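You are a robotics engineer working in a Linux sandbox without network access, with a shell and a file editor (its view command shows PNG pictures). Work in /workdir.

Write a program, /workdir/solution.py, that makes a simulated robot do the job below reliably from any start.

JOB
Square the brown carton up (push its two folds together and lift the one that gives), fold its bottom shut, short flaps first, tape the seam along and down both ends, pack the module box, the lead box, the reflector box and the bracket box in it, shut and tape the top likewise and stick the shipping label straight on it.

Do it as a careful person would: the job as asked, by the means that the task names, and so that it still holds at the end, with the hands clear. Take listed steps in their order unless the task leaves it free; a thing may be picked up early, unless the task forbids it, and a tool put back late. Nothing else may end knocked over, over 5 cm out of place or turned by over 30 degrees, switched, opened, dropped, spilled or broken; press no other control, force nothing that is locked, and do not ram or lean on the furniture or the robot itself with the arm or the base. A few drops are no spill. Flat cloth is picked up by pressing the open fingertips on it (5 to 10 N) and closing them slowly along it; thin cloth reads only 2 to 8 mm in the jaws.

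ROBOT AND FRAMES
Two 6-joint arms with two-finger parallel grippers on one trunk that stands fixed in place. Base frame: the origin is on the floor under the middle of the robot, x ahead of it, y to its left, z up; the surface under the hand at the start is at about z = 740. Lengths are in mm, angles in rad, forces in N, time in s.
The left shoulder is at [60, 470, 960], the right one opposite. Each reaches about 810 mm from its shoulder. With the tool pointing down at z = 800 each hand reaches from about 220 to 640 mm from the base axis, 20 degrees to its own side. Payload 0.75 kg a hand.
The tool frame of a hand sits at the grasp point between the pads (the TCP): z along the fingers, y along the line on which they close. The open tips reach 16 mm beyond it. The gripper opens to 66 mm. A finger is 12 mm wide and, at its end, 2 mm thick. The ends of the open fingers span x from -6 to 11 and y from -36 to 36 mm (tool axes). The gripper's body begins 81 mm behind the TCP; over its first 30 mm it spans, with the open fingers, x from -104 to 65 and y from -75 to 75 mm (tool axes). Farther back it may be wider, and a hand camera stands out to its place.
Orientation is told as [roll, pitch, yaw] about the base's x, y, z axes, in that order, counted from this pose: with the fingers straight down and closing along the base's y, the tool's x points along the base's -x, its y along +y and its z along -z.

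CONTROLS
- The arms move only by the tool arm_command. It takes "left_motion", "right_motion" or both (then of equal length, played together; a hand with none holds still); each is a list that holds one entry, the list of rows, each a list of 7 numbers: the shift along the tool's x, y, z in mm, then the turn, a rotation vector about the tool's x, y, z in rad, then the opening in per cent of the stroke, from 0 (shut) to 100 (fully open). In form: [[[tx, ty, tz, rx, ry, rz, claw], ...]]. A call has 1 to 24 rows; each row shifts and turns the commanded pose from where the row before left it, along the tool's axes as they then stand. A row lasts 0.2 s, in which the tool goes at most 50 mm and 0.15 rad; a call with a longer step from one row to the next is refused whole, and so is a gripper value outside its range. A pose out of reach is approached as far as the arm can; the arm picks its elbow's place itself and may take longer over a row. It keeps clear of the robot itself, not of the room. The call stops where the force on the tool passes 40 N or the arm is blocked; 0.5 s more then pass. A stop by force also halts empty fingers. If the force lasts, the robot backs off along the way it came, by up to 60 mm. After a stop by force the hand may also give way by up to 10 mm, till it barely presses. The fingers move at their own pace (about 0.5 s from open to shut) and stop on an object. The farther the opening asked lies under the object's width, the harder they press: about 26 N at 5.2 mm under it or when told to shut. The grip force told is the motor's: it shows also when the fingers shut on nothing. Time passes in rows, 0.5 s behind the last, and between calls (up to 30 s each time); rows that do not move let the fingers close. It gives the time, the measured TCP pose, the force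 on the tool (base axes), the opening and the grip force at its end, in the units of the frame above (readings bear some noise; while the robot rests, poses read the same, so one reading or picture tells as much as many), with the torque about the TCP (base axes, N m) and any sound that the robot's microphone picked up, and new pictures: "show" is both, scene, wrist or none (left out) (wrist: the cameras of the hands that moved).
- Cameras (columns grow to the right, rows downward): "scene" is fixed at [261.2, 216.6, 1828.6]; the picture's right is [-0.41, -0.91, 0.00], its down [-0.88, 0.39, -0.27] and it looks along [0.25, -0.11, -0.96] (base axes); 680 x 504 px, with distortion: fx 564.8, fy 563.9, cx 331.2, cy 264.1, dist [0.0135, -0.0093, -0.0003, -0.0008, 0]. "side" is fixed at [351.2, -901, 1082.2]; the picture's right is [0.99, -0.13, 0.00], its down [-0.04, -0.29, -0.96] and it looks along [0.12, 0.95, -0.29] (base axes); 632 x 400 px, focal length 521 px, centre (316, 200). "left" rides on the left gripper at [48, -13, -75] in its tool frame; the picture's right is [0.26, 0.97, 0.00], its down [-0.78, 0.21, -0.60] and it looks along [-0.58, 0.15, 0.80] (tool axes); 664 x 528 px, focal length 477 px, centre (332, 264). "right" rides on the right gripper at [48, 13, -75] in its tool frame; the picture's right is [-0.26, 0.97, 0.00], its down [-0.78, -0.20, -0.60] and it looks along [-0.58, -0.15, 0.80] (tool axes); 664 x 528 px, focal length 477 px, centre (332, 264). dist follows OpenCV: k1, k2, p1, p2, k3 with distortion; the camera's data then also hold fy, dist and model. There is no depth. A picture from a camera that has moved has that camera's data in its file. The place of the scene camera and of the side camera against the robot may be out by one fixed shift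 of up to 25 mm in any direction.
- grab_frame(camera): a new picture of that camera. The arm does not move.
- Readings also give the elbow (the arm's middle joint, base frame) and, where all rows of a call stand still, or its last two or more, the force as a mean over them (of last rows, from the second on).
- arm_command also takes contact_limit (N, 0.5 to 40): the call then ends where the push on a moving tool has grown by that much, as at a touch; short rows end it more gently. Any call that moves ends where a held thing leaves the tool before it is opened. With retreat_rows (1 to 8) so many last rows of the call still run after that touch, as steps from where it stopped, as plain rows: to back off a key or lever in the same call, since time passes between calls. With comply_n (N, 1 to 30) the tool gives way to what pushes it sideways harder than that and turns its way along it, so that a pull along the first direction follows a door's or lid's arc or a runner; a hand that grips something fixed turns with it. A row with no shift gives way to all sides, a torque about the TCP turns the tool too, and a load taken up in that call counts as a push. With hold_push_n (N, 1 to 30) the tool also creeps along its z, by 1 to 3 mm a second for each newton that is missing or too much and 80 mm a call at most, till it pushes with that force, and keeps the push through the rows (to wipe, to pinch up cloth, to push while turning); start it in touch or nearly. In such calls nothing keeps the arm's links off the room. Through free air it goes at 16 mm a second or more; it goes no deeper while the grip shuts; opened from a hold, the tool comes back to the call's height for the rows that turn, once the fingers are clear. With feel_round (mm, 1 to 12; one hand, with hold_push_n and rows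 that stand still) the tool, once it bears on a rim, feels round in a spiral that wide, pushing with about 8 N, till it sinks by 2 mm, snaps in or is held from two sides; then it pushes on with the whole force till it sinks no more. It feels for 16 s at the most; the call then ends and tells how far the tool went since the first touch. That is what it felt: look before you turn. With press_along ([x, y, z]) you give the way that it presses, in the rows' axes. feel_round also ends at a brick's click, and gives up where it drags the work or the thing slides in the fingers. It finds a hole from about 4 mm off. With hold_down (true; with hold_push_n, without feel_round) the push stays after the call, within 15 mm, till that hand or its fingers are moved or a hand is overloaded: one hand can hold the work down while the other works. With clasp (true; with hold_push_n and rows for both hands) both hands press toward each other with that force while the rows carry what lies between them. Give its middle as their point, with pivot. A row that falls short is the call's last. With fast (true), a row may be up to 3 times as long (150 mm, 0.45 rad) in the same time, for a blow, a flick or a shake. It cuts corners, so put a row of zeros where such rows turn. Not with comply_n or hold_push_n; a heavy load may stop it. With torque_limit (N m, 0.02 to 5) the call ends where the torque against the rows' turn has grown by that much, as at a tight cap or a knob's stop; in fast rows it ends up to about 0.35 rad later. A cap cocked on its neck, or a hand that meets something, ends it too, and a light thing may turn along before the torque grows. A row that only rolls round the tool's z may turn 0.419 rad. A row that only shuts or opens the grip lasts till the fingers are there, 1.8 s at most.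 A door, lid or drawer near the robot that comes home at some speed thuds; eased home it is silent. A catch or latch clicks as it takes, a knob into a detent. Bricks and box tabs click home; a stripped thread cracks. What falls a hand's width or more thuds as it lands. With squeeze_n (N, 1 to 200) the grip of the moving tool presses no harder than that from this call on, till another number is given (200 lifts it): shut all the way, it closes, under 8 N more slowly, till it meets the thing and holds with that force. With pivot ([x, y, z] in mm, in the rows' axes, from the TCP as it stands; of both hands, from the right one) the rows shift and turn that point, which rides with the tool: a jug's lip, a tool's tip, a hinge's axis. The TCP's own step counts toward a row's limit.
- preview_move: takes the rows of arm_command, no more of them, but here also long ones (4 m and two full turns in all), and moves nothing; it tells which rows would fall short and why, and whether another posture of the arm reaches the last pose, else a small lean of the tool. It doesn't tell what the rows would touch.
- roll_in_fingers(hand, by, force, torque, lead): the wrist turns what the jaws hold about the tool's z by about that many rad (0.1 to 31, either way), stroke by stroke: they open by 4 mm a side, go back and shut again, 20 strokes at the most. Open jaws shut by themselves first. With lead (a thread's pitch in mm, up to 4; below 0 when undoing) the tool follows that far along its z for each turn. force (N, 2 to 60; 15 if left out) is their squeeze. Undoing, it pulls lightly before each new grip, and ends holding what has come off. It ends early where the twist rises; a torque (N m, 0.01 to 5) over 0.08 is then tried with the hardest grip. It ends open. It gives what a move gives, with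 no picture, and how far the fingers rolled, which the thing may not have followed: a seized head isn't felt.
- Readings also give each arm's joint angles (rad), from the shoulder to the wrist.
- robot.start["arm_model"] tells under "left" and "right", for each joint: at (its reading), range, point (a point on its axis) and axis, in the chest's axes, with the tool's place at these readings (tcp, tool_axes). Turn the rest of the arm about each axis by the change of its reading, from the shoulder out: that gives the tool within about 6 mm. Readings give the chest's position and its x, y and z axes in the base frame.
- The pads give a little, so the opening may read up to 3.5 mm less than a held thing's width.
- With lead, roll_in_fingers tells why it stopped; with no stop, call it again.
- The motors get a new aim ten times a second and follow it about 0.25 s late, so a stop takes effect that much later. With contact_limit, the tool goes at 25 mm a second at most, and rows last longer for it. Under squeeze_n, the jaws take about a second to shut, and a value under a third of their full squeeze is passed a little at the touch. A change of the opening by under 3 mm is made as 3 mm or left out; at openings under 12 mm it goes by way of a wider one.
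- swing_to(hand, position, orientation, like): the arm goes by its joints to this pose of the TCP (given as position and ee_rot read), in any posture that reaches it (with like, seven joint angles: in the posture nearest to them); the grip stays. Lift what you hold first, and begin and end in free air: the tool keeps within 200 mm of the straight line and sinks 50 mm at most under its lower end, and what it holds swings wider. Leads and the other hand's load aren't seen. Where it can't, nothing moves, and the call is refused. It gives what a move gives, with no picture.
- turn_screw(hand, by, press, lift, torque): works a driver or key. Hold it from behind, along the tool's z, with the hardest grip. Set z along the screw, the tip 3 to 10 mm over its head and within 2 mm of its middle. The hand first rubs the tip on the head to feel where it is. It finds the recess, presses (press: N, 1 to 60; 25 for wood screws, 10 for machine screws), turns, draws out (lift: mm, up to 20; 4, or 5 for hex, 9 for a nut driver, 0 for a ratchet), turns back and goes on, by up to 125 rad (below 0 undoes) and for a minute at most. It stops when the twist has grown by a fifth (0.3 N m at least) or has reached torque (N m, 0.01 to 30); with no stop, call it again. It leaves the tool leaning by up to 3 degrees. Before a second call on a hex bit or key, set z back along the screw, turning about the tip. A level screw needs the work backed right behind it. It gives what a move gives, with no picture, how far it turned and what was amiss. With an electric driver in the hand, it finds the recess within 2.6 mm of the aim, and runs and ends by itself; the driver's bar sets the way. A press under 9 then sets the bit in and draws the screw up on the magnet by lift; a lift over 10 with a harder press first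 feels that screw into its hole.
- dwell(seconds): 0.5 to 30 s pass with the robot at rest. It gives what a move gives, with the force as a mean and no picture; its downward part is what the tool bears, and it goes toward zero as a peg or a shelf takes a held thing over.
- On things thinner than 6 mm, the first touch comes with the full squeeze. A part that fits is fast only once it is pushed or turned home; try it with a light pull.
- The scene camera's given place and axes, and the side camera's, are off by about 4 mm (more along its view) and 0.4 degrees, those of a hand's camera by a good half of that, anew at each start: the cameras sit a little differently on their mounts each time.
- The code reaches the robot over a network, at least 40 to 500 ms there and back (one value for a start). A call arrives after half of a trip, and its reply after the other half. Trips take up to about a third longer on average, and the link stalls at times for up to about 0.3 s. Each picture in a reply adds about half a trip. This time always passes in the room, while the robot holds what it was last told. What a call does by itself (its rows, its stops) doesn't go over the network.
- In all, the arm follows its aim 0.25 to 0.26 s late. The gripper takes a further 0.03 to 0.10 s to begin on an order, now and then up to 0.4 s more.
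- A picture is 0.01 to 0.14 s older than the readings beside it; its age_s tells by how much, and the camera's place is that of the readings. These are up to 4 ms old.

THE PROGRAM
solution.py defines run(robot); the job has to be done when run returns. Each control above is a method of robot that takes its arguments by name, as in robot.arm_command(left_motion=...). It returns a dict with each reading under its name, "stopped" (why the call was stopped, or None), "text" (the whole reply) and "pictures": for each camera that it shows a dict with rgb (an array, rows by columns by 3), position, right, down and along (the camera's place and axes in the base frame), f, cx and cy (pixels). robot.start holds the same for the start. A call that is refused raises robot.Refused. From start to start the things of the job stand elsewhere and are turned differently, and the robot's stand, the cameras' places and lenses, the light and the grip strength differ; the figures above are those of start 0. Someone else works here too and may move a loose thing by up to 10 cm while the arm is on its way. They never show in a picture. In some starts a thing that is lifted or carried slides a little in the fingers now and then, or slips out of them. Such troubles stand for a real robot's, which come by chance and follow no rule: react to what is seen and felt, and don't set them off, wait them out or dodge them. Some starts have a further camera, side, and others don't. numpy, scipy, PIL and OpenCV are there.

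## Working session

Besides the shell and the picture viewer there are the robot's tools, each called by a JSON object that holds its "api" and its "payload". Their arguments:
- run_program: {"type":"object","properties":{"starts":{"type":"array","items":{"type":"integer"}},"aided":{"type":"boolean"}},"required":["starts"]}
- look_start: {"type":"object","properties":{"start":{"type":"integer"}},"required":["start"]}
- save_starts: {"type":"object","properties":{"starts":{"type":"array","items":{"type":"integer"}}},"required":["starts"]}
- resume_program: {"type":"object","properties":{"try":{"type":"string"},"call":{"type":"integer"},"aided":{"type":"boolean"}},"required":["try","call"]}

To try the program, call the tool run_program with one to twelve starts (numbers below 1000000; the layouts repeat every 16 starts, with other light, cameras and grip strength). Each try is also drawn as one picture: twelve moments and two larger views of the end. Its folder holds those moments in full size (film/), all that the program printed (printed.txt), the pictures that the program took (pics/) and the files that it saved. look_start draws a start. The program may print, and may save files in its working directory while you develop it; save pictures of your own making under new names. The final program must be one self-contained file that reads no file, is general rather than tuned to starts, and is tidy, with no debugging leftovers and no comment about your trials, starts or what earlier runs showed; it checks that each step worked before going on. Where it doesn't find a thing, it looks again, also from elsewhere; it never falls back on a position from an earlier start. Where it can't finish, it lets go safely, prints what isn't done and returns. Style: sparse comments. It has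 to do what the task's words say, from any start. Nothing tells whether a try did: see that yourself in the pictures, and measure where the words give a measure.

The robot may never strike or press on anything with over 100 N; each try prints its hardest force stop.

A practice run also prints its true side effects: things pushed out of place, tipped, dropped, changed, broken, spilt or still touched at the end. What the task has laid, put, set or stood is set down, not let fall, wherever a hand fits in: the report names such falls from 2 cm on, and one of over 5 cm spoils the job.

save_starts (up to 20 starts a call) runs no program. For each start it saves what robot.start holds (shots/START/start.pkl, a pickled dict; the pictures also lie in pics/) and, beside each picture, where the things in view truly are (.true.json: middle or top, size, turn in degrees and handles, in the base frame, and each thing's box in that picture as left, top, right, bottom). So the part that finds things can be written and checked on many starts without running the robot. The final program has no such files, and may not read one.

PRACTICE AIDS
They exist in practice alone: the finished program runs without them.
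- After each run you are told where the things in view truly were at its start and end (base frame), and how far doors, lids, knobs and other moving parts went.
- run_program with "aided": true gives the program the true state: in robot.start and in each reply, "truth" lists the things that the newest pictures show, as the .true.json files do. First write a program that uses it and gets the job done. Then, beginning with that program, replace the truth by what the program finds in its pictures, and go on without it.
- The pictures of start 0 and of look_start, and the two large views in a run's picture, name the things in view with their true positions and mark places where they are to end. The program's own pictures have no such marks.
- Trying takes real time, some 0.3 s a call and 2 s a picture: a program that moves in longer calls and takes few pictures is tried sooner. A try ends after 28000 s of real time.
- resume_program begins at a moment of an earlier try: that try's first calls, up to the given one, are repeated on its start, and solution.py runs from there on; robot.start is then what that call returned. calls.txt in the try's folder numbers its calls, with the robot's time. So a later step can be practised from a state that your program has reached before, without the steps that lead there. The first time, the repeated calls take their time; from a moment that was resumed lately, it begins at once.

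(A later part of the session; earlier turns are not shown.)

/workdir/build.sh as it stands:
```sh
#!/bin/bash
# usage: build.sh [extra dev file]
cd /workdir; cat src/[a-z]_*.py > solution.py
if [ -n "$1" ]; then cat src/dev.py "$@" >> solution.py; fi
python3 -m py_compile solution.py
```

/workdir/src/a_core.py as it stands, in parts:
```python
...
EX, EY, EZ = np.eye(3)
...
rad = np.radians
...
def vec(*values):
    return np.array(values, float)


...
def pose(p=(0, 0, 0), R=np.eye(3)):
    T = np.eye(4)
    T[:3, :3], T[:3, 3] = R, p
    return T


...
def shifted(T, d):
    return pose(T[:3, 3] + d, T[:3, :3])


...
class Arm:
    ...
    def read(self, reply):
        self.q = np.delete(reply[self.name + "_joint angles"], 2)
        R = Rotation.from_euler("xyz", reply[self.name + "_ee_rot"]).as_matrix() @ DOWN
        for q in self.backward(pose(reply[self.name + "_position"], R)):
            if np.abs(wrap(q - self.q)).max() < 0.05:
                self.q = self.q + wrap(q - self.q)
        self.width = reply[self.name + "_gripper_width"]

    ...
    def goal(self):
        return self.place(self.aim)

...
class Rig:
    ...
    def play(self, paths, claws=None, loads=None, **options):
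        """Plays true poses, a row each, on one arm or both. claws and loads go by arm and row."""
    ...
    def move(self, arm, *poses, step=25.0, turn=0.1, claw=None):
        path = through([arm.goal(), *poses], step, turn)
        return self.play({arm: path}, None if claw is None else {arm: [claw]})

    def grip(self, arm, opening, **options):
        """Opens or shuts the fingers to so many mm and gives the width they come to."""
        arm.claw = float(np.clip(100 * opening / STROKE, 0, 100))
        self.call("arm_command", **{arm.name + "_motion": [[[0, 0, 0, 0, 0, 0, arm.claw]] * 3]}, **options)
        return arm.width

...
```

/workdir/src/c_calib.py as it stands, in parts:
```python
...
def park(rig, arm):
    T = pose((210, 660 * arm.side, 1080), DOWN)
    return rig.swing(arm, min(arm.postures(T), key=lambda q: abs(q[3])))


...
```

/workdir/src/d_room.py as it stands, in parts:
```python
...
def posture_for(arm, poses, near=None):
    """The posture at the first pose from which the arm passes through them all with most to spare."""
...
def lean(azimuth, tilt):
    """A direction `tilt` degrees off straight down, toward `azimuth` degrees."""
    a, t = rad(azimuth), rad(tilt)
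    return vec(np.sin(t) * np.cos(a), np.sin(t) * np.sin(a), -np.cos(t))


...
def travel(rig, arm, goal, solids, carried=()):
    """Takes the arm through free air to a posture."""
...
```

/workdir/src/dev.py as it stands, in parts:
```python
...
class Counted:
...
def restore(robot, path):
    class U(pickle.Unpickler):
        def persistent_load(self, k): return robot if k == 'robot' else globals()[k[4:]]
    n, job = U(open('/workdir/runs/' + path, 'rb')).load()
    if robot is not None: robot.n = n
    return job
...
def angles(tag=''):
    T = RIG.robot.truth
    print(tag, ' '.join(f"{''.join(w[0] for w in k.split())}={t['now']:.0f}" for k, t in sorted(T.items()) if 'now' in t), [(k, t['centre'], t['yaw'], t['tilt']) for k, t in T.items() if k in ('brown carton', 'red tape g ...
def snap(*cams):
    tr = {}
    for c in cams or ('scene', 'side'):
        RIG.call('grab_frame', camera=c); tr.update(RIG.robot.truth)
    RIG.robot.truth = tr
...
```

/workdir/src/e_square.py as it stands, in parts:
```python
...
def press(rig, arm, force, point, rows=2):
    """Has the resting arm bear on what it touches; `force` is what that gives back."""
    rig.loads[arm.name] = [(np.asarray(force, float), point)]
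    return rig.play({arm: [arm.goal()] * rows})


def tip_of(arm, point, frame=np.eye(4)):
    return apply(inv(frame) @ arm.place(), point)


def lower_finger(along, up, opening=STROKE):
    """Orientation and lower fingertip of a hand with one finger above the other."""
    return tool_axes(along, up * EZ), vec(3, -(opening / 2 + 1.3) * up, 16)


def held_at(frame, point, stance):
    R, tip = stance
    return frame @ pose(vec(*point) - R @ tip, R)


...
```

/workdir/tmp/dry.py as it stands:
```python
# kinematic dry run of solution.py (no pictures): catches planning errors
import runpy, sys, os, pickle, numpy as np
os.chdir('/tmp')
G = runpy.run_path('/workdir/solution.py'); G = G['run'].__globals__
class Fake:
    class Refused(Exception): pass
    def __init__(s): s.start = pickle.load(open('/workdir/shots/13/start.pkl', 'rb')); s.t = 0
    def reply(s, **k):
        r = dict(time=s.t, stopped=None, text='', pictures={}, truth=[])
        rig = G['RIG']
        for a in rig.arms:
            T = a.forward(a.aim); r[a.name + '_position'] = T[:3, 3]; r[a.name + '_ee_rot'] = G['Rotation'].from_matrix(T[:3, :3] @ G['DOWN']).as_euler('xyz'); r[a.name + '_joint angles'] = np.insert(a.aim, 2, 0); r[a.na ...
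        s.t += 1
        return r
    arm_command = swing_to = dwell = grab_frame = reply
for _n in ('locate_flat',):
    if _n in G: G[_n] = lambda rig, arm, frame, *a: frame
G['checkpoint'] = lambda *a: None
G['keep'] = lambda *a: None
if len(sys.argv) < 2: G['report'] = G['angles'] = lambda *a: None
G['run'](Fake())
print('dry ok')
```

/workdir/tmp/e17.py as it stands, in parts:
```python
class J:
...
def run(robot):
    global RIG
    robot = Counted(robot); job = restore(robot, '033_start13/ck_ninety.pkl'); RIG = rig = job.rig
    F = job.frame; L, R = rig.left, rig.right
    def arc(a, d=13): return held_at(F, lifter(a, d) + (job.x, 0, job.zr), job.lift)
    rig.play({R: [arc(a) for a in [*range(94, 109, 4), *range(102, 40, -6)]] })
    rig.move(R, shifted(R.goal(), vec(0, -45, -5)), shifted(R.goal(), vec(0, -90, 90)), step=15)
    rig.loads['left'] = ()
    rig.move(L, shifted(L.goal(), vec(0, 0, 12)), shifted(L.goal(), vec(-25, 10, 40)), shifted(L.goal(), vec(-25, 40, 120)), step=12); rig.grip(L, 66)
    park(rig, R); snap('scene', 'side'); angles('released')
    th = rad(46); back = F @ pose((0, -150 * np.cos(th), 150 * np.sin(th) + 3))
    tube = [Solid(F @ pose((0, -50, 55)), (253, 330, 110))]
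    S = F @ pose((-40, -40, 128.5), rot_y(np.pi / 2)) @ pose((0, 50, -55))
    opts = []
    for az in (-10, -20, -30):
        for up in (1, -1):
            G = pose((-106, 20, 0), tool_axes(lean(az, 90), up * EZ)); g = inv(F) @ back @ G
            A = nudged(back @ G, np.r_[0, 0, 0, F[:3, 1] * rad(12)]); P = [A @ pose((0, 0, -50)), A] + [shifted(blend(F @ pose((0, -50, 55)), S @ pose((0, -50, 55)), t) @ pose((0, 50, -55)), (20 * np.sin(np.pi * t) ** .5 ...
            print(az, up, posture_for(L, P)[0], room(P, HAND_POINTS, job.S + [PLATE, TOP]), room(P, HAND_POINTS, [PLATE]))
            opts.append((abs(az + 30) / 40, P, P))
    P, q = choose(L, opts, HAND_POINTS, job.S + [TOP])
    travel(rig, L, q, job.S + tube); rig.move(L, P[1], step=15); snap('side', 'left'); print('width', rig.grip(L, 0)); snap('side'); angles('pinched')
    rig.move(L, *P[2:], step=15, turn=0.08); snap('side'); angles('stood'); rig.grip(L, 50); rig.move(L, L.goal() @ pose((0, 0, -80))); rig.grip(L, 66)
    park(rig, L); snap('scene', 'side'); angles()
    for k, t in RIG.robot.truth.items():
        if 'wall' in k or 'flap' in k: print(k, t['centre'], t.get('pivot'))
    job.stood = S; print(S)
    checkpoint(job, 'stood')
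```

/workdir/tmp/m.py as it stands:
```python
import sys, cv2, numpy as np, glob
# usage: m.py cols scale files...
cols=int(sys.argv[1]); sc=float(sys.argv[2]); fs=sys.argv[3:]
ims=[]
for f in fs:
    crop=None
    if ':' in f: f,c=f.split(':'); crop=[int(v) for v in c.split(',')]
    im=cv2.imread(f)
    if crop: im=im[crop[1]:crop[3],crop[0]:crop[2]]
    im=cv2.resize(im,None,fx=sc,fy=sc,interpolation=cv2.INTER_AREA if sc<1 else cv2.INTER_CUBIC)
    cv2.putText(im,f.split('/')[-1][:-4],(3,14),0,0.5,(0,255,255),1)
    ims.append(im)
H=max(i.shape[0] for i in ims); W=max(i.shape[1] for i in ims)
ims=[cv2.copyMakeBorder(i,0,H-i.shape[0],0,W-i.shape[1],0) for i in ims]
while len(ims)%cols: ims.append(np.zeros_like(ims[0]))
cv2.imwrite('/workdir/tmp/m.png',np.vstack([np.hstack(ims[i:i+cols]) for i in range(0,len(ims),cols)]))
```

View /workdir/runs/035_start13/film.png

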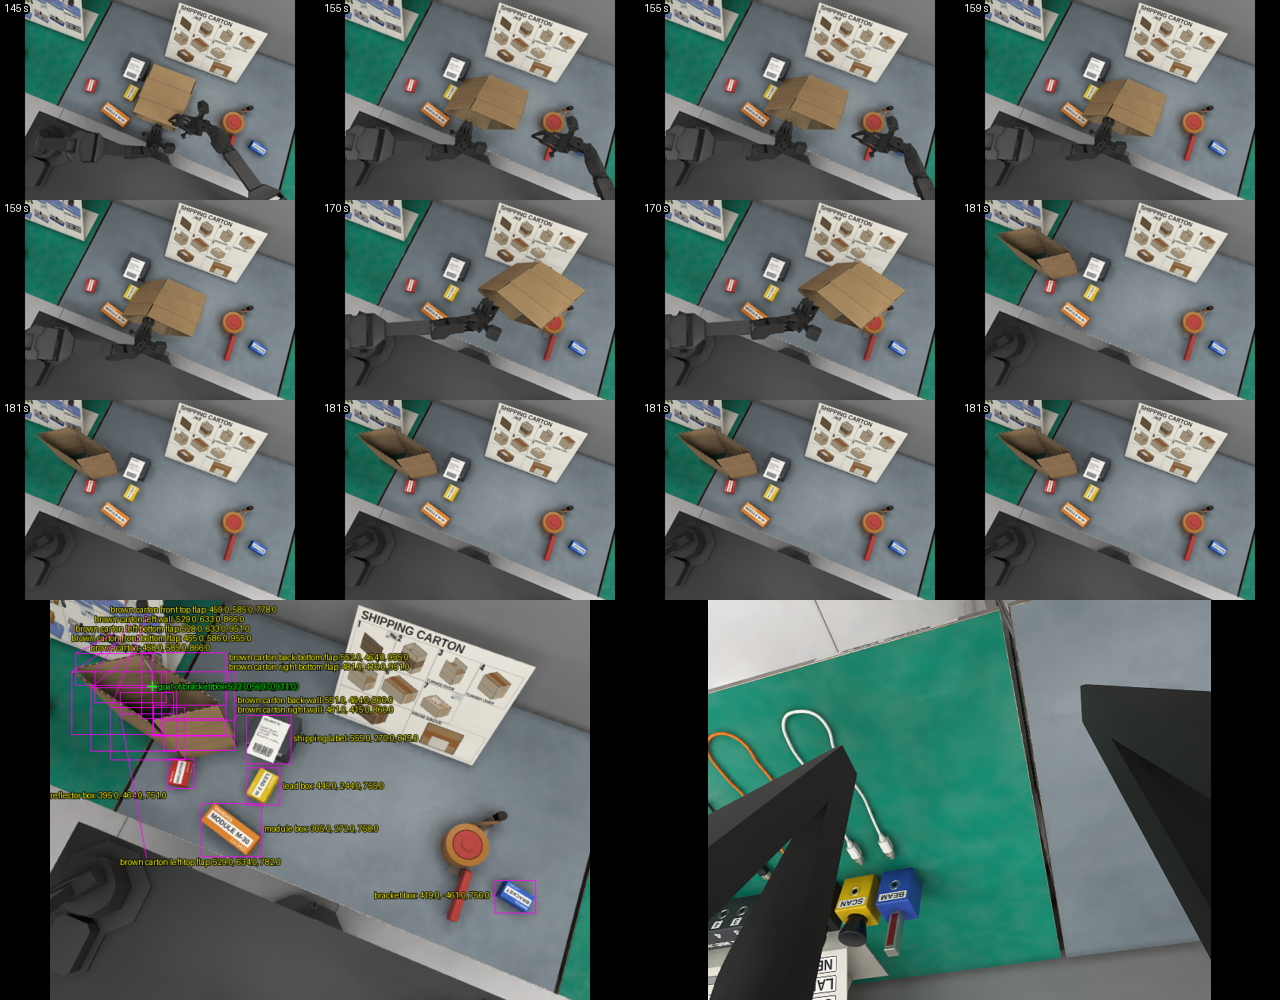

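```bash
cd /workdir && python3 - <<'E'
s=open('tmp/e17.py').read()
s=s.replace("rig.move(L, shifted(L.goal(), vec(0, 0, 12)), shifted(L.goal(), vec(-25, 10, 40)), shifted(L.goal(), vec(-25, 40, 120)), step=12); rig.grip(L, 66)",
"H = shifted(L.goal(), F[:3, 0] * (-119 - tip_of(L, job.pin[1], F)[0]) * 0); H = shifted(H, -8 * F[:3, 0]); rig.move(L, shifted(H, vec(-4, 0, 8)), shifted(H, vec(-20, 0, 10)), shifted(H, vec(-20, 0, 150)), step=10); rig.grip(L, 66)")
s=s.replace("            print(az, up","            if 0: print(az, up")
open('tmp/e17.py','w').write(s)
E
./build.sh tmp/e17.py && W=3 python3 tmp/dry.py 2>&1 | tail -1
```

```text
dry ok
```

{"api": "resume_program", "payload": {"try": "033_start13", "call": 109, "aided": true}}

```text
start 13: the program ran to its end; ended at 182 s after 23 calls; force stops 0; side effects: none; picture: runs/036_start13/film.png
truly, at the start (base frame, mm): brown carton middle [425.0, 55.0, 742.0], turned -90.0 degrees; module box middle [305.0, 272.0, 758.0], turned -105.0 degrees; brown carton inside top [380.0, 55.0, 818.0], turned -90.0 degrees; lead box middle [445.0, 244.0, 755.0], turned 174.0 degrees; reflector box middle [401.0, 463.0, 751.0], turned 10.0 degrees; bracket box middle [419.0, -461.0, 756.0], turned 79.0 degrees; shipping label middle [555.0, 270.0, 815.0], turned -90.0 degrees; brown carton back bottom flap middle [336.0, -95.0, 751.0], turned to 0.0 degrees (shut 90.0, open 0.0); brown carton front bottom flap middle [336.0, 55.0, 742.0], turned to 0.0 degrees (shut 90.0, open 0.0); brown carton right bottom flap middle [340.0, -130.0, 744.0], turned to -0.0 degrees (shut 90.0, open 0.0); brown carton left bottom flap middle [340.0, 90.0, 748.0], turned to 0.0 degrees (shut 90.0, open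 0.0); label feeder middle [581.0, 270.0, 777.0], turned -90.0 degrees; brown carton back wall middle [425.0, -95.0, 751.0], turned to 178.0 degrees (shut 90.0, open 0.0); brown carton right wall middle [425.0, -130.0, 744.0], turned to 2.0 degrees (shut 90.0, open 0.0); brown carton left wall middle [425.0, 90.0, 748.0], turned to 2.0 degrees (shut 90.0, open 0.0); brown carton back top flap middle [514.0, -95.0, 751.0], turned to 0.0 degrees (shut 90.0, open 0.0)
truly, at the end (base frame, mm): brown carton middle [371.0, 524.0, 843.0], turned -60.0 degrees; module box middle [305.0, 272.0, 758.0], turned -105.0 degrees; brown carton inside top [408.0, 540.0, 764.0], turned -60.0 degrees; lead box middle [445.0, 244.0, 755.0], turned 174.0 degrees; bracket box middle [419.0, -461.0, 756.0], turned 79.0 degrees; shipping label middle [555.0, 270.0, 815.0], turned -90.0 degrees; brown carton front top flap middle [294.0, 479.0, 849.0], turned to -1.0 degrees (shut 90.0, open 0.0); brown carton left top flap middle [273.0, 518.0, 803.0], turned to -0.2 degrees (shut 90.0, open 0.0); brown carton left wall middle [347.0, 560.0, 798.0], turned to 30.9 degrees (shut 90.0, open 0.0); brown carton front bottom flap middle [448.0, 568.0, 840.0], turned to -3.9 degrees (shut 90.0, open 0.0); brown carton left bottom flap middle [420.0, 603.0, 793.0], turned to 0.3 degrees (shut 90.0, open 0.0); brown carton back top flap middle [357.0, 362.0, 775.0], turned to 0.4 degrees (shut 90.0, open 0.0)
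truly, parts that move: brown carton back bottom flap turns from 90 (shut) to 0 (open) degrees: 0 at the start, -1.5 to 0 on the way, -1.4 at the end; brown carton front bottom flap turns from 90 (shut) to 0 (open) degrees: 0 at the start, -3.9 to 0.7 on the way, -3.9 at the end; brown carton right bottom flap turns from 90 (shut) to 0 (open) degrees: -0 at the start, -0 to 6.2 on the way, 1.2 at the end; brown carton left bottom flap turns from 90 (shut) to 0 (open) degrees: 0 at the start, 0 to 0.4 on the way, 0.3 at the end; brown carton back wall turns from 90 (shut) to 0 (open) degrees: 178 at the start, 91.3 to 178 on the way, 131.4 at the end; brown carton right wall turns from 90 (shut) to 0 (open) degrees: 2 at the start, 2 to 88.7 on the way, 48.6 at the end; brown carton left wall turns from 90 (shut) to 0 (open) degrees: 2 at the start, 2 to 88.7 on the way, 30.9 at the end; brown carton back top flap turns from 90 (shut) to 0 (open) degrees: 0 at the start, 0 to 0.4 on the way, 0.4 at the end
released bbf=-1 bw=143 fbf=-4 ftf=1 lbf=0 ltf=0 lw=37 rbf=1 rw=37 [('brown carton', [407.0, 75.0, 820.0], -89.0, 24)]
width 0.0
pinched bbf=-1 bw=145 fbf=-1 ftf=1 lbf=0 ltf=0 lw=35 rbf=1 rw=35 [('brown carton', [484.0, -53.0, 871.0], -119.0, 14)]
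stood bbf=-1 bw=139 fbf=1 ftf=1 lbf=0 ltf=0 lw=41 rbf=1 rw=41 [('brown carton', [529.0, -47.0, 883.0], -89.0, 60)]
 btf=0 fbf=-4 ftf=-1 lbf=0 ltf=-0 lw=31 [('brown carton', [371.0, 524.0, 843.0], -60.0, 175)]
front top flap [294.0, 479.0, 849.0] [327.0, 498.0, 846.0]
left top flap [273.0, 518.0, 803.0] [306.0, 537.0, 801.0]
left wall [347.0, 560.0, 798.0] [379.0, 501.0, 765.0]
front bottom flap [448.0, 568.0, 840.0] [415.0, 549.0, 840.0]
left bottom flap [420.0, 603.0, 793.0] [387.0, 584.0, 795.0]
back top flap [357.0, 362.0, 775.0] [390.0, 381.0, 773.0]
[[  0.   -0.    1.  363.8]
 [  0.    1.    0.   82.7]
 [ -1.    0.    0.  868.5]
 [  0.    0.    0.    1. ]]
== checkpoint stood: call 132 t 181.7
```

```bash
cd /workdir && ls runs/036_start13/pics | grep png | tr '\n' ' '; python3 tmp/m.py 2 1.6 $(ls runs/033_start13/pics/*side.png | sed -n '4p;6p' | sed 's/$/:150,60,500,320/') $(ls runs/036_start13/pics/*side.png | head -1 | sed 's/$/:150,60,500,320/') $(ls runs/036_start13/pics/*scene.png | head -1 | sed 's/$/:150,160,500,420/')
```

```text
136_side.png 143_scene.png 144_side.png 148_side.png 149_left.png 151_side.png 155_side.png 161_scene.png 162_side.png 
```

View /workdir/tmp/m.png

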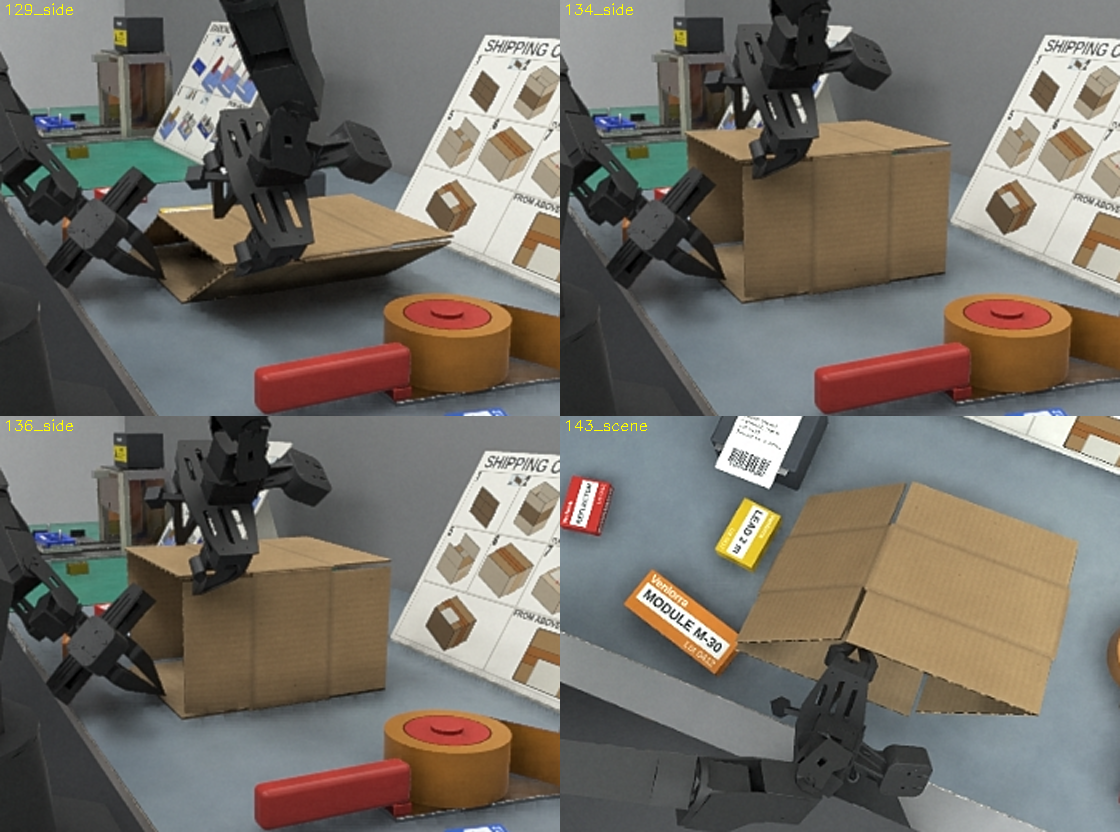

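```bash
cd /workdir && python3 - <<'E'
s=open('tmp/e17.py').read()
a=s.index("    rig.play({R: [arc(a) for a in [*range(94"); b=s.index("    park(rig, R); snap")
s=s[:a]+'''    rig.play({R: [arc(a) for a in [*range(94, 113, 4), *range(106, 62, -6)]] })
    rig.loads['left'] = (); H = shifted(L.goal(), -8 * F[:3, 0])
    rig.move(L, shifted(H, vec(0, 0, 8)), step=4); rig.move(L, shifted(H, vec(-20, 0, 10)), step=8); snap('side'); angles('unpinned')
    rig.play({R: [arc(a) for a in range(60, 40, -5)] })
    rig.move(R, shifted(R.goal(), vec(0, -45, -5)), shifted(R.goal(), vec(0, -90, 90)), step=15)
    rig.move(L, shifted(H, vec(-20, 0, 150)), step=20); rig.grip(L, 66)
'''+s[b:]
open('tmp/e17.py','w').write(s)
E
./build.sh tmp/e17.py && W=3 python3 tmp/dry.py 2>&1 | tail -1
```

```text
dry ok
```

{"api": "resume_program", "payload": {"try": "033_start13", "call": 109, "aided": true}}

```text
start 13: the program ran to its end; ended at 183 s after 27 calls; force stops 0; side effects: none; picture: runs/037_start13/film.png
truly, at the start (base frame, mm): brown carton middle [425.0, 55.0, 742.0], turned -90.0 degrees; module box middle [305.0, 272.0, 758.0], turned -105.0 degrees; brown carton inside top [380.0, 55.0, 818.0], turned -90.0 degrees; lead box middle [445.0, 244.0, 755.0], turned 174.0 degrees; reflector box middle [401.0, 463.0, 751.0], turned 10.0 degrees; bracket box middle [419.0, -461.0, 756.0], turned 79.0 degrees; shipping label middle [555.0, 270.0, 815.0], turned -90.0 degrees; brown carton back bottom flap middle [336.0, -95.0, 751.0], turned to 0.0 degrees (shut 90.0, open 0.0); brown carton front bottom flap middle [336.0, 55.0, 742.0], turned to 0.0 degrees (shut 90.0, open 0.0); brown carton right bottom flap middle [340.0, -130.0,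 744.0], turned to -0.0 degrees (shut 90.0, open 0.0); brown carton left bottom flap middle [340.0, 90.0, 748.0], turned to 0.0 degrees (shut 90.0, open 0.0); label feeder middle [581.0, 270.0, 777.0], turned -90.0 degrees; brown carton back wall middle [425.0, -95.0, 751.0], turned to 178.0 degrees (shut 90.0, open 0.0); brown carton right wall middle [425.0, -130.0, 744.0], turned to 2.0 degrees (shut 90.0, open 0.0); brown carton left wall middle [425.0, 90.0, 748.0], turned to 2.0 degrees (shut 90.0, open 0.0); brown carton back top flap middle [514.0, -95.0, 751.0], turned to 0.0 degrees (shut 90.0, open 0.0)
truly, at the end (base frame, mm): brown carton middle [383.0, 524.0, 839.0], turned -69.0 degrees; module box middle [305.0, 272.0, 758.0], turned -105.0 degrees; lead box middle [445.0, 244.0, 755.0], turned 174.0 degrees; reflector box middle [400.0, 464.0, 751.0], turned 10.0 degrees; bracket box middle [419.0, -461.0, 756.0], turned 79.0 degrees; shipping label middle [555.0, 270.0, 815.0], turned -90.0 degrees; brown carton front top flap middle [299.0, 493.0, 839.0], turned to -0.7 degrees (shut 90.0, open 0.0); brown carton left top flap middle [291.0, 526.0, 785.0], turned to 0.9 degrees (shut 90.0, open 0.0); brown carton left wall middle [370.0, 556.0, 785.0], turned to 31.7 degrees (shut 90.0, open 0.0); brown carton front bottom flap middle [465.0, 556.0, 841.0], turned to -3.7 degrees (shut 90.0, open 0.0); brown carton left bottom flap middle [450.0, 586.0, 785.0], turned to 1.0 degrees (shut 90.0, open 0.0); brown carton right top flap middle [366.0, 327.0, 846.0], turned to 0.0 degrees (shut 90.0, open 0.0); brown carton back top flap middle [351.0, 358.0, 793.0], turned to 0.6 degrees (shut 90.0, open 0.0); brown carton right wall middle [446.0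, 357.0, 846.0], turned to 31.7 degrees (shut 90.0, open 0.0)
truly, parts that move: brown carton back bottom flap turns from 90 (shut) to 0 (open) degrees: 0 at the start, -0.9 to 0 on the way, -0.9 at the end; brown carton front bottom flap turns from 90 (shut) to 0 (open) degrees: 0 at the start, -3.7 to 1.1 on the way, -3.7 at the end; brown carton right bottom flap turns from 90 (shut) to 0 (open) degrees: -0 at the start, -0 to 6.2 on the way, 1.2 at the end; brown carton left bottom flap turns from 90 (shut) to 0 (open) degrees: 0 at the start, 0 to 1 on the way, 1 at the end; brown carton back wall turns from 90 (shut) to 0 (open) degrees: 178 at the start, 91.3 to 178 on the way, 127.5 at the end; brown carton right wall turns from 90 (shut) to 0 (open) degrees: 2 at the start, 2 to 88.7 on the way, 31.7 at the end; brown carton left wall turns from 90 (shut) to 0 (open) degrees: 2 at the start, 2 to 88.7 on the way, 31.7 at the end; brown carton back top flap turns from 90 (shut) to 0 (open) degrees: 0 at the start, 0 to 0.6 on the way, 0.6 at the end
unpinned bbf=-1 btf=0 bw=118 fbf=1 ftf=2 lbf=0 lw=62 rbf=2 rtf=-0 rw=62 [('brown carton', [444.0, 77.0, 743.0], -88.0, 2)]
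released bbf=-1 bw=143 fbf=-3 ftf=1 lbf=0 ltf=0 lw=37 rbf=1 rw=37 [('brown carton', [408.0, 73.0, 823.0], -89.0, 23)]
width 0.0
pinched bbf=-1 bw=142 fbf=-1 ftf=1 lbf=0 ltf=0 lw=38 rbf=1 rw=38 [('brown carton', [485.0, -52.0, 870.0], -119.0, 14)]
stood bbf=-1 bw=135 fbf=1 ftf=1 lbf=0 ltf=0 lw=45 rbf=1 rw=45 [('brown carton', [529.0, -47.0, 883.0], -89.0, 60)]
 btf=1 fbf=-4 ftf=-1 lbf=1 ltf=1 lw=32 rtf=0 rw=32 [('brown carton', [383.0, 524.0, 839.0], -69.0, 165)]
front top flap [299.0, 493.0, 839.0] [335.0, 506.0, 839.0]
left top flap [291.0, 526.0, 785.0] [327.0, 540.0, 785.0]
left wall [370.0, 556.0, 785.0] [396.0, 489.0, 765.0]
front bottom flap [465.0, 556.0, 841.0] [430.0, 542.0, 839.0]
left bottom flap [450.0, 586.0, 785.0] [414.0, 573.0, 785.0]
right top flap [366.0, 327.0, 846.0] [402.0, 340.0, 846.0]
back top flap [351.0, 358.0, 793.0] [386.0, 371.0, 793.0]
right wall [446.0, 357.0, 846.0] [420.0, 425.0, 866.0]
[[  0.   -0.    1.  363.8]
 [  0.    1.    0.   82.7]
 [ -1.    0.    0.  868.5]
 [  0.    0.    0.    1. ]]
== checkpoint stood: call 136 t 183.1
```

```bash
cd /workdir && ls runs/037_start13/pics | grep png | tr '\n' ' '; python3 tmp/m.py 2 2.6 $(ls runs/037_start13/pics/*side.png | sed -n '2p;3p' | sed 's/$/:130,120,360,270/'); cp tmp/m.png tmp/a.png; python3 tmp/m.py 2 0.9 $(ls runs/033_start13/pics/*left.png | sed -n '2p;3p'); python3 -c "
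import cv2,numpy as np
a=cv2.imread('tmp/a.png');b=cv2.imread('tmp/m.png');w=min(a.shape[1],b.shape[1]);cv2.imwrite('tmp/m.png',np.vstack([a[:,:w],b[:,:w]]))"
```

```text
136_side.png 140_side.png 147_scene.png 148_side.png 152_side.png 153_left.png 155_side.png 159_side.png 165_scene.png 166_side.png 
```

View /workdir/tmp/m.png

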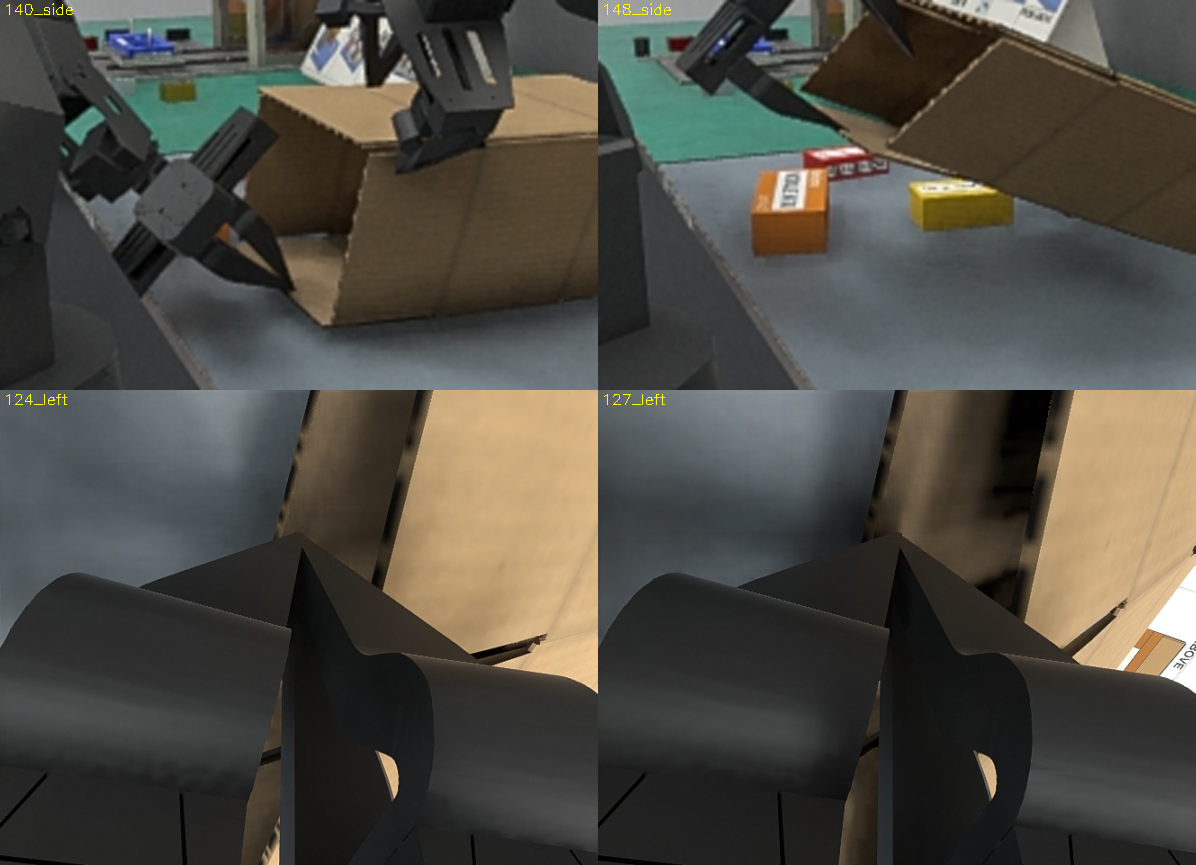

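```bash
cd /workdir
cat > tmp/e18.py <<'E'
class J:
    def solids(self): return self.S
def run(robot):
    global RIG
    robot = Counted(robot); job = restore(robot, '030_start13/ck_slid.pkl'); RIG = rig = job.rig
    F = job.frame; L, R = rig.left, rig.right
    def st(t): return lower_finger(lean(0, t), 1, 0)[0], vec(3, -2.25, 16)
    rig.grip(L, 0)
    travel(rig, L, posture_for(L, [held_at(F, (-100, 20, 50), st(30)), held_at(F, (-126, -24, 0), st(30))])[1], job.S)
    def state():
        snap('side'); t = RIG.robot.truth['brown carton']; return t['centre'], t['yaw'], t['tilt']
    for tilt, x, y, z in [(30, -30, 20, 9), (0, -30, 20, 9), (30, -124, -24, 2)]:
        for f in (5, 9, 14, 20):
            s = st(tilt)
            if x < -100: rig.move(L, held_at(F, (-134, y, 30), s), held_at(F, (-134, y, 5), s), held_at(F, (-125, y, 4.5), s), step=4)
            else: rig.move(L, held_at(F, (x, y, z + 25), s), held_at(F, (x, y, z + 6), s), step=10)
            rig.move(L, held_at(F, (x, y, z - 1), s), step=1.5); press(rig, L, f * EZ, s[1]); p = tip_of(L, s[1], F)
            rig.loads['left'] = (); rig.move(L, held_at(F, (x - 2, y, z + 8), s), held_at(F, (x - 8, y, z + 25), s), step=5)
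            r = state(); print(tilt, x, f, p, r)
            if r[2] > 0: return
E
./build.sh tmp/e18.py
```

```text
(no output)
```

{"api": "resume_program", "payload": {"try": "030_start13", "call": 79, "aided": true}}

```text
start 13: the program crashed; ended at 117 s after 8 calls; force stops 0; side effects: none; picture: runs/038_start13/film.png
truly, at the start (base frame, mm): brown carton middle [425.0, 55.0, 742.0], turned -90.0 degrees; module box middle [305.0, 272.0, 758.0], turned -105.0 degrees; brown carton inside top [380.0, 55.0, 818.0], turned -90.0 degrees; lead box middle [445.0, 244.0, 755.0], turned 174.0 degrees; reflector box middle [401.0, 463.0, 751.0], turned 10.0 degrees; bracket box middle [419.0, -461.0, 756.0], turned 79.0 degrees; shipping label middle [555.0, 270.0, 815.0], turned -90.0 degrees; brown carton back bottom flap middle [336.0, -95.0, 751.0], turned to 0.0 degrees (shut 90.0, open 0.0); brown carton front bottom flap middle [336.0, 55.0, 742.0], turned to 0.0 degrees (shut 90.0, open 0.0); brown carton right bottom flap middle [340.0, -130.0, 744.0], turned to -0.0 degrees (shut 90.0, open 0.0); brown carton left bottom flap middle [340.0, 90.0, 748.0], turned to 0.0 degrees (shut 90.0, open 0.0); label feeder middle [581.0, 270.0, 777.0], turned -90.0 degrees; brown carton back wall middle [425.0, -95.0, 751.0], turned to 178.0 degrees (shut 90.0, open 0.0); brown carton right wall middle [425.0, -130.0, 744.0], turned to 2.0 degrees (shut 90.0, open 0.0); brown carton left wall middle [425.0, 90.0, 748.0], turned to 2.0 degrees (shut 90.0, open 0.0); brown carton back top flap middle [514.0, -95.0, 751.0], turned to 0.0 degrees (shut 90.0, open 0.0)
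truly, at the end (base frame, mm): module box middle [305.0, 272.0, 758.0], turned -105.0 degrees; brown carton inside top [415.0, 70.0, 818.0], turned -90.0 degrees; lead box middle [445.0, 244.0, 755.0], turned 174.0 degrees; reflector box middle [401.0, 463.0, 751.0], turned 10.0 degrees; bracket box middle [419.0, -461.0, 756.0], turned 79.0 degrees; shipping label middle [555.0, 270.0, 815.0], turned -90.0 degrees; brown carton left bottom flap middle [375.0, 105.0, 748.0], turned to 0.0 degrees (shut 90.0, open 0.0); brown carton left wall middle [460.0, 105.0, 748.0], turned to 2.0 degrees (shut 90.0, open 0.0); brown carton front bottom flap middle [371.0, 70.0, 742.0], turned to 0.1 degrees (shut 90.0, open 0.0); brown carton left top flap middle [545.0, 105.0, 748.0], turned to 0.0 degrees (shut 90.0, open 0.0); brown carton front top flap middle [549.0, 70.0, 742.0], turned to 0.0 degrees (shut 90.0, open 0.0); brown carton back wall middle [459.0, -80.0, 751.0], turned to 178.0 degrees (shut 90.0, open 0.0); brown carton back bottom flap middle [371.0, -80.0, 751.0], turned to 0.0 degrees (shut 90.0, open 0.0); brown carton right bottom flap middle [374.0, -115.0, 744.0], turned to 0.0 degrees (shut 90.0, open 0.0); brown carton right wall middle [459.0, -115.0, 744.0], turned to 2.0 degrees (shut 90.0, open 0.0); brown carton back top flap middle [548.0, -80.0, 751.0], turned to 0.0 degrees (shut 90.0, open 0.0)
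truly, parts that move: brown carton back bottom flap turns from 90 (shut) to 0 (open) degrees: 0 at the start, 0 to 0 on the way, 0 at the end; brown carton front bottom flap turns from 90 (shut) to 0 (open) degrees: 0 at the start, 0 to 0.1 on the way, 0.1 at the end; brown carton right bottom flap turns from 90 (shut) to 0 (open) degrees: -0 at the start, -0 to -0 on the way, 0 at the end; brown carton left bottom flap turns from 90 (shut) to 0 (open) degrees: 0 at the start, 0 to 0 on the way, 0 at the end; brown carton back wall turns from 90 (shut) to 0 (open) degrees: 178 at the start, 178 to 178 on the way, 178 at the end; brown carton right wall turns from 90 (shut) to 0 (open) degrees: 2 at the start, 2 to 2 on the way, 2 at the end; brown carton left wall turns from 90 (shut) to 0 (open) degrees: 2 at the start, 2 to 2 on the way, 2 at the end; brown carton back top flap turns from 90 (shut) to 0 (open) degrees: 0 at the start, 0 to 0 on the way, 0 at the end
Traceback (most recent call last):
  File "solution.py", line 977, in run
    r = state(); print(tilt, x, f, p, r)
  File "solution.py", line 969, in state
    snap('side'); t = RIG.robot.truth['brown carton']; return t['centre'], t['yaw'], t['tilt']
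                      ~~~~~~~~~~~~~~~^^^^^^^^^^^^^^^^
KeyError: 'brown carton'
```

```bash
cd /workdir && cat >> src/dev.py <<'E'
def true_carton(T=None):
    """Frame (origin mid tube; x = flat frame X i.e. toward top, y left, z front->back) and wall angle from truth."""
    T = T or RIG.robot.truth
    th = [t['now'] if 'back' not in k else 180 - t['now'] for k, t in T.items() if k.endswith('wall')]
    a = rad(th[0]) if th else np.pi / 2
    c, s = np.cos(a), np.sin(a)
    walls = dict(front=vec(0, 75 * c, -75 * s - 1.7), back=vec(0, -75 * c, 75 * s + 1.7), left=vec(0, 110 + 1.7 * s, 1.7 * c), right=vec(0, -110 - 1.7 * s, -1.7 * c))
    P, Q = [], []
    for k, t in T.items():
        w = k.split()
        if k == 'brown carton': P.append(walls['front']); Q.append(t['centre'])
        elif w[-1] == 'wall': P.append(walls[w[0]]); Q.append(t['centre'])
        elif w[-1] == 'flap': P.append(walls[w[0]] + EX * (50.5 if w[0] in ('front', 'back') else 46.5) * (1 if w[1] == 'top' else -1)); Q.append(t['pivot'])
    if len(P) < 3: return None, None
    P, Q = np.array(P), np.array(Q)
    R = Rotation.align_vectors(Q - Q.mean(0), P - P.mean(0))[0].as_matrix()
    return pose(Q.mean(0) - R @ P.mean(0), R), np.degrees(a)
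def state(tag='', cams=('scene', 'side')):
    if cams: snap(*cams)
    T = RIG.robot.truth; C, th = true_carton()
    fl = ' '.join(f"{''.join(w[0] for w in k.split()[:2])}={t['now']:.0f}" for k, t in sorted(T.items()) if k.endswith('flap'))
    if C is None: print(tag, 'unseen', fl); return
    R = C[:3, :3]
    print(f'{tag} [{RIG.robot.n}] mid', C[:3, 3], 'axis', (100 * R[:, 0]).round().astype(int), f'yaw {np.degrees(np.arctan2(-R[0, 1], R[1, 1])):.0f} th {th:.0f}', fl)
    return C, th
E
sed -i "s/^    def state():/    def state0():/; s/r = state(); print(tilt, x, f, p, r)/C, th = state(f'{tilt} {x} {f} {p}', ('side',))/; s/if r\[2\] > 0: return/if C[2, 3] > 748: return/" tmp/e18.py && ./build.sh tmp/e18.py
```

```text
(no output)
```

{"api": "resume_program", "payload": {"try": "030_start13", "call": 79, "aided": true}}

```text
start 13: the program crashed; ended at 135 s after 23 calls; force stops 0; side effects: none; picture: runs/039_start13/film.png
truly, at the start (base frame, mm): brown carton middle [425.0, 55.0, 742.0], turned -90.0 degrees; module box middle [305.0, 272.0, 758.0], turned -105.0 degrees; brown carton inside top [380.0, 55.0, 818.0], turned -90.0 degrees; lead box middle [445.0, 244.0, 755.0], turned 174.0 degrees; reflector box middle [401.0, 463.0, 751.0], turned 10.0 degrees; bracket box middle [419.0, -461.0, 756.0], turned 79.0 degrees; shipping label middle [555.0, 270.0, 815.0], turned -90.0 degrees; brown carton back bottom flap middle [336.0, -95.0, 751.0], turned to 0.0 degrees (shut 90.0, open 0.0); brown carton front bottom flap middle [336.0, 55.0, 742.0], turned to 0.0 degrees (shut 90.0, open 0.0); brown carton right bottom flap middle [340.0, -130.0, 744.0], turned to -0.0 degrees (shut 90.0, open 0.0); brown carton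 left bottom flap middle [340.0, 90.0, 748.0], turned to 0.0 degrees (shut 90.0, open 0.0); label feeder middle [581.0, 270.0, 777.0], turned -90.0 degrees; brown carton back wall middle [425.0, -95.0, 751.0], turned to 178.0 degrees (shut 90.0, open 0.0); brown carton right wall middle [425.0, -130.0, 744.0], turned to 2.0 degrees (shut 90.0, open 0.0); brown carton left wall middle [425.0, 90.0, 748.0], turned to 2.0 degrees (shut 90.0, open 0.0); brown carton back top flap middle [514.0, -95.0, 751.0], turned to 0.0 degrees (shut 90.0, open 0.0)
truly, at the end (base frame, mm): module box middle [305.0, 272.0, 758.0], turned -105.0 degrees; brown carton inside top [415.0, 71.0, 818.0], turned -90.0 degrees; lead box middle [445.0, 244.0, 755.0], turned 174.0 degrees; reflector box middle [401.0, 463.0, 751.0], turned 10.0 degrees; bracket box middle [419.0, -461.0, 756.0], turned 79.0 degrees; shipping label middle [555.0, 270.0, 815.0], turned -90.0 degrees; brown carton left bottom flap middle [374.0, 106.0, 748.0], turned to 0.0 degrees (shut 90.0, open 0.0); brown carton left wall middle [459.0, 106.0, 748.0], turned to 2.0 degrees (shut 90.0, open 0.0); brown carton front bottom flap middle [370.0, 71.0, 742.0], turned to 0.1 degrees (shut 90.0, open 0.0); brown carton left top flap middle [544.0, 106.0, 748.0], turned to 0.0 degrees (shut 90.0, open 0.0); brown carton front top flap middle [548.0, 70.0, 742.0], turned to 0.0 degrees (shut 90.0, open 0.0); brown carton back bottom flap middle [370.0, -79.0, 751.0], turned to 0.0 degrees (shut 90.0, open 0.0); brown carton back wall middle [459.0, -79.0, 751.0], turned to 178.0 degrees (shut 90.0, open 0.0); brown carton right bottom flap middle [374.0, -114.0, 744.0], turned to 0.0 degrees (shut 90.0, open 0.0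); brown carton right wall middle [459.0, -115.0, 744.0], turned to 2.0 degrees (shut 90.0, open 0.0); brown carton back top flap middle [548.0, -79.0, 751.0], turned to 0.0 degrees (shut 90.0, open 0.0)
truly, parts that move: brown carton back bottom flap turns from 90 (shut) to 0 (open) degrees: 0 at the start, 0 to 0 on the way, 0 at the end; brown carton front bottom flap turns from 90 (shut) to 0 (open) degrees: 0 at the start, 0 to 0.1 on the way, 0.1 at the end; brown carton right bottom flap turns from 90 (shut) to 0 (open) degrees: -0 at the start, -0 to -0 on the way, 0 at the end; brown carton left bottom flap turns from 90 (shut) to 0 (open) degrees: 0 at the start, 0 to 0 on the way, 0 at the end; brown carton back wall turns from 90 (shut) to 0 (open) degrees: 178 at the start, 178 to 178 on the way, 178 at the end; brown carton right wall turns from 90 (shut) to 0 (open) degrees: 2 at the start, 2 to 2 on the way, 2 at the end; brown carton left wall turns from 90 (shut) to 0 (open) degrees: 2 at the start, 2 to 2 on the way, 2 at the end; brown carton back top flap turns from 90 (shut) to 0 (open) degrees: 0 at the start, 0 to 0 on the way, 0 at the end
00   0   0] yaw -0 th 2 bb=0 bt=0 fb=0 ft=0 lb=0 lt=0 rb=0
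30 -30 14 [-28.9  18.9   8.6] [97] mid [459.2  -5.  746.3] axis [100   0   0] yaw -0 th 2 bb=0 bt=0 fb=0 ft=0 lb=0 lt=0 rb=0
30 -30 20 [-28.5  19.4   8.5] [102] mid [458.9  -4.1 746.3] axis [100   0   0] yaw -0 th 2 bb=0 bt=0 fb=0 ft=0 lb=0 lt=0 rb=0
solution.py:25: RuntimeWarning: invalid value encountered in divide
  return np.asarray(v, float) / np.linalg.norm(v)
  r = _umath_linalg.det(a, signature=signature)
Traceback (most recent call last):
  File "solution.py", line 999, in run
    else: rig.move(L, held_at(F, (x, y, z + 25), s), held_at(F, (x, y, z + 6), s), step=10)
          ~~~~~~~~^^^^^^^^^^^^^^^^^^^^^^^^^^^^^^^^^^^^^^^^^^^^^^^^^^^^^^^^^^^^^^^^^^^^^^^^^
  File "solution.py", line 318, in move
    path = through([arm.goal(), *poses], step, turn)
  File "solution.py", line 110, in through
    return [T for A, B in zip(poses, poses[1:]) for T in line(A, B, step, turn)]
                                                         ~~~~^^^^^^^^^^^^^^^^^^
  File "solution.py", line 104, in line
    d, a = apart(A, B)
           ~~~~~^^^^^^
  File "solution.py", line 92, in apart
    return np.linalg.norm(A[:3, 3] - B[:3, 3]), np.linalg.norm(to_rotvec(A[:3, :3].T @ B[:3, :3]))
                                                               ~~~~~~~~~^^^^^^^^^^^^^^^^^^^^^^^^^
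  File "solution.py", line 52, in to_rotvec
    return Rotation.from_matrix(R).as_rotvec()
           ~~~~~~~~~~~~~~~~~~~~^^^
  File "scipy/spatial/transform/_rotation.pyx", line 1159, in scipy.spatial.transform._rotation.Rotation.from_matrix
numpy.linalg.LinAlgError: SVD did not converge
```

```bash
cd /workdir && sed -i "s/\[(30, -30, 20, 9), (0, -30, 20, 9), (30, -124, -24, 2)\]/[(30, -124, -24, 2), (45, -123, -24, 2)]/; s/(5, 9, 14, 20)/(5, 8, 11, 14)/" tmp/e18.py && sed -i "s/            if C\[2, 3\] > 748: return/            if C[2, 3] > 748: return\n            F = planar(*(C[:2, 3] + 75 * C[:2, 1] + job.off[:2]), np.arctan2(-C[0, 1], C[1, 1]))/" tmp/e18.py && ./build.sh tmp/e18.py
```

```text
(no output)
```

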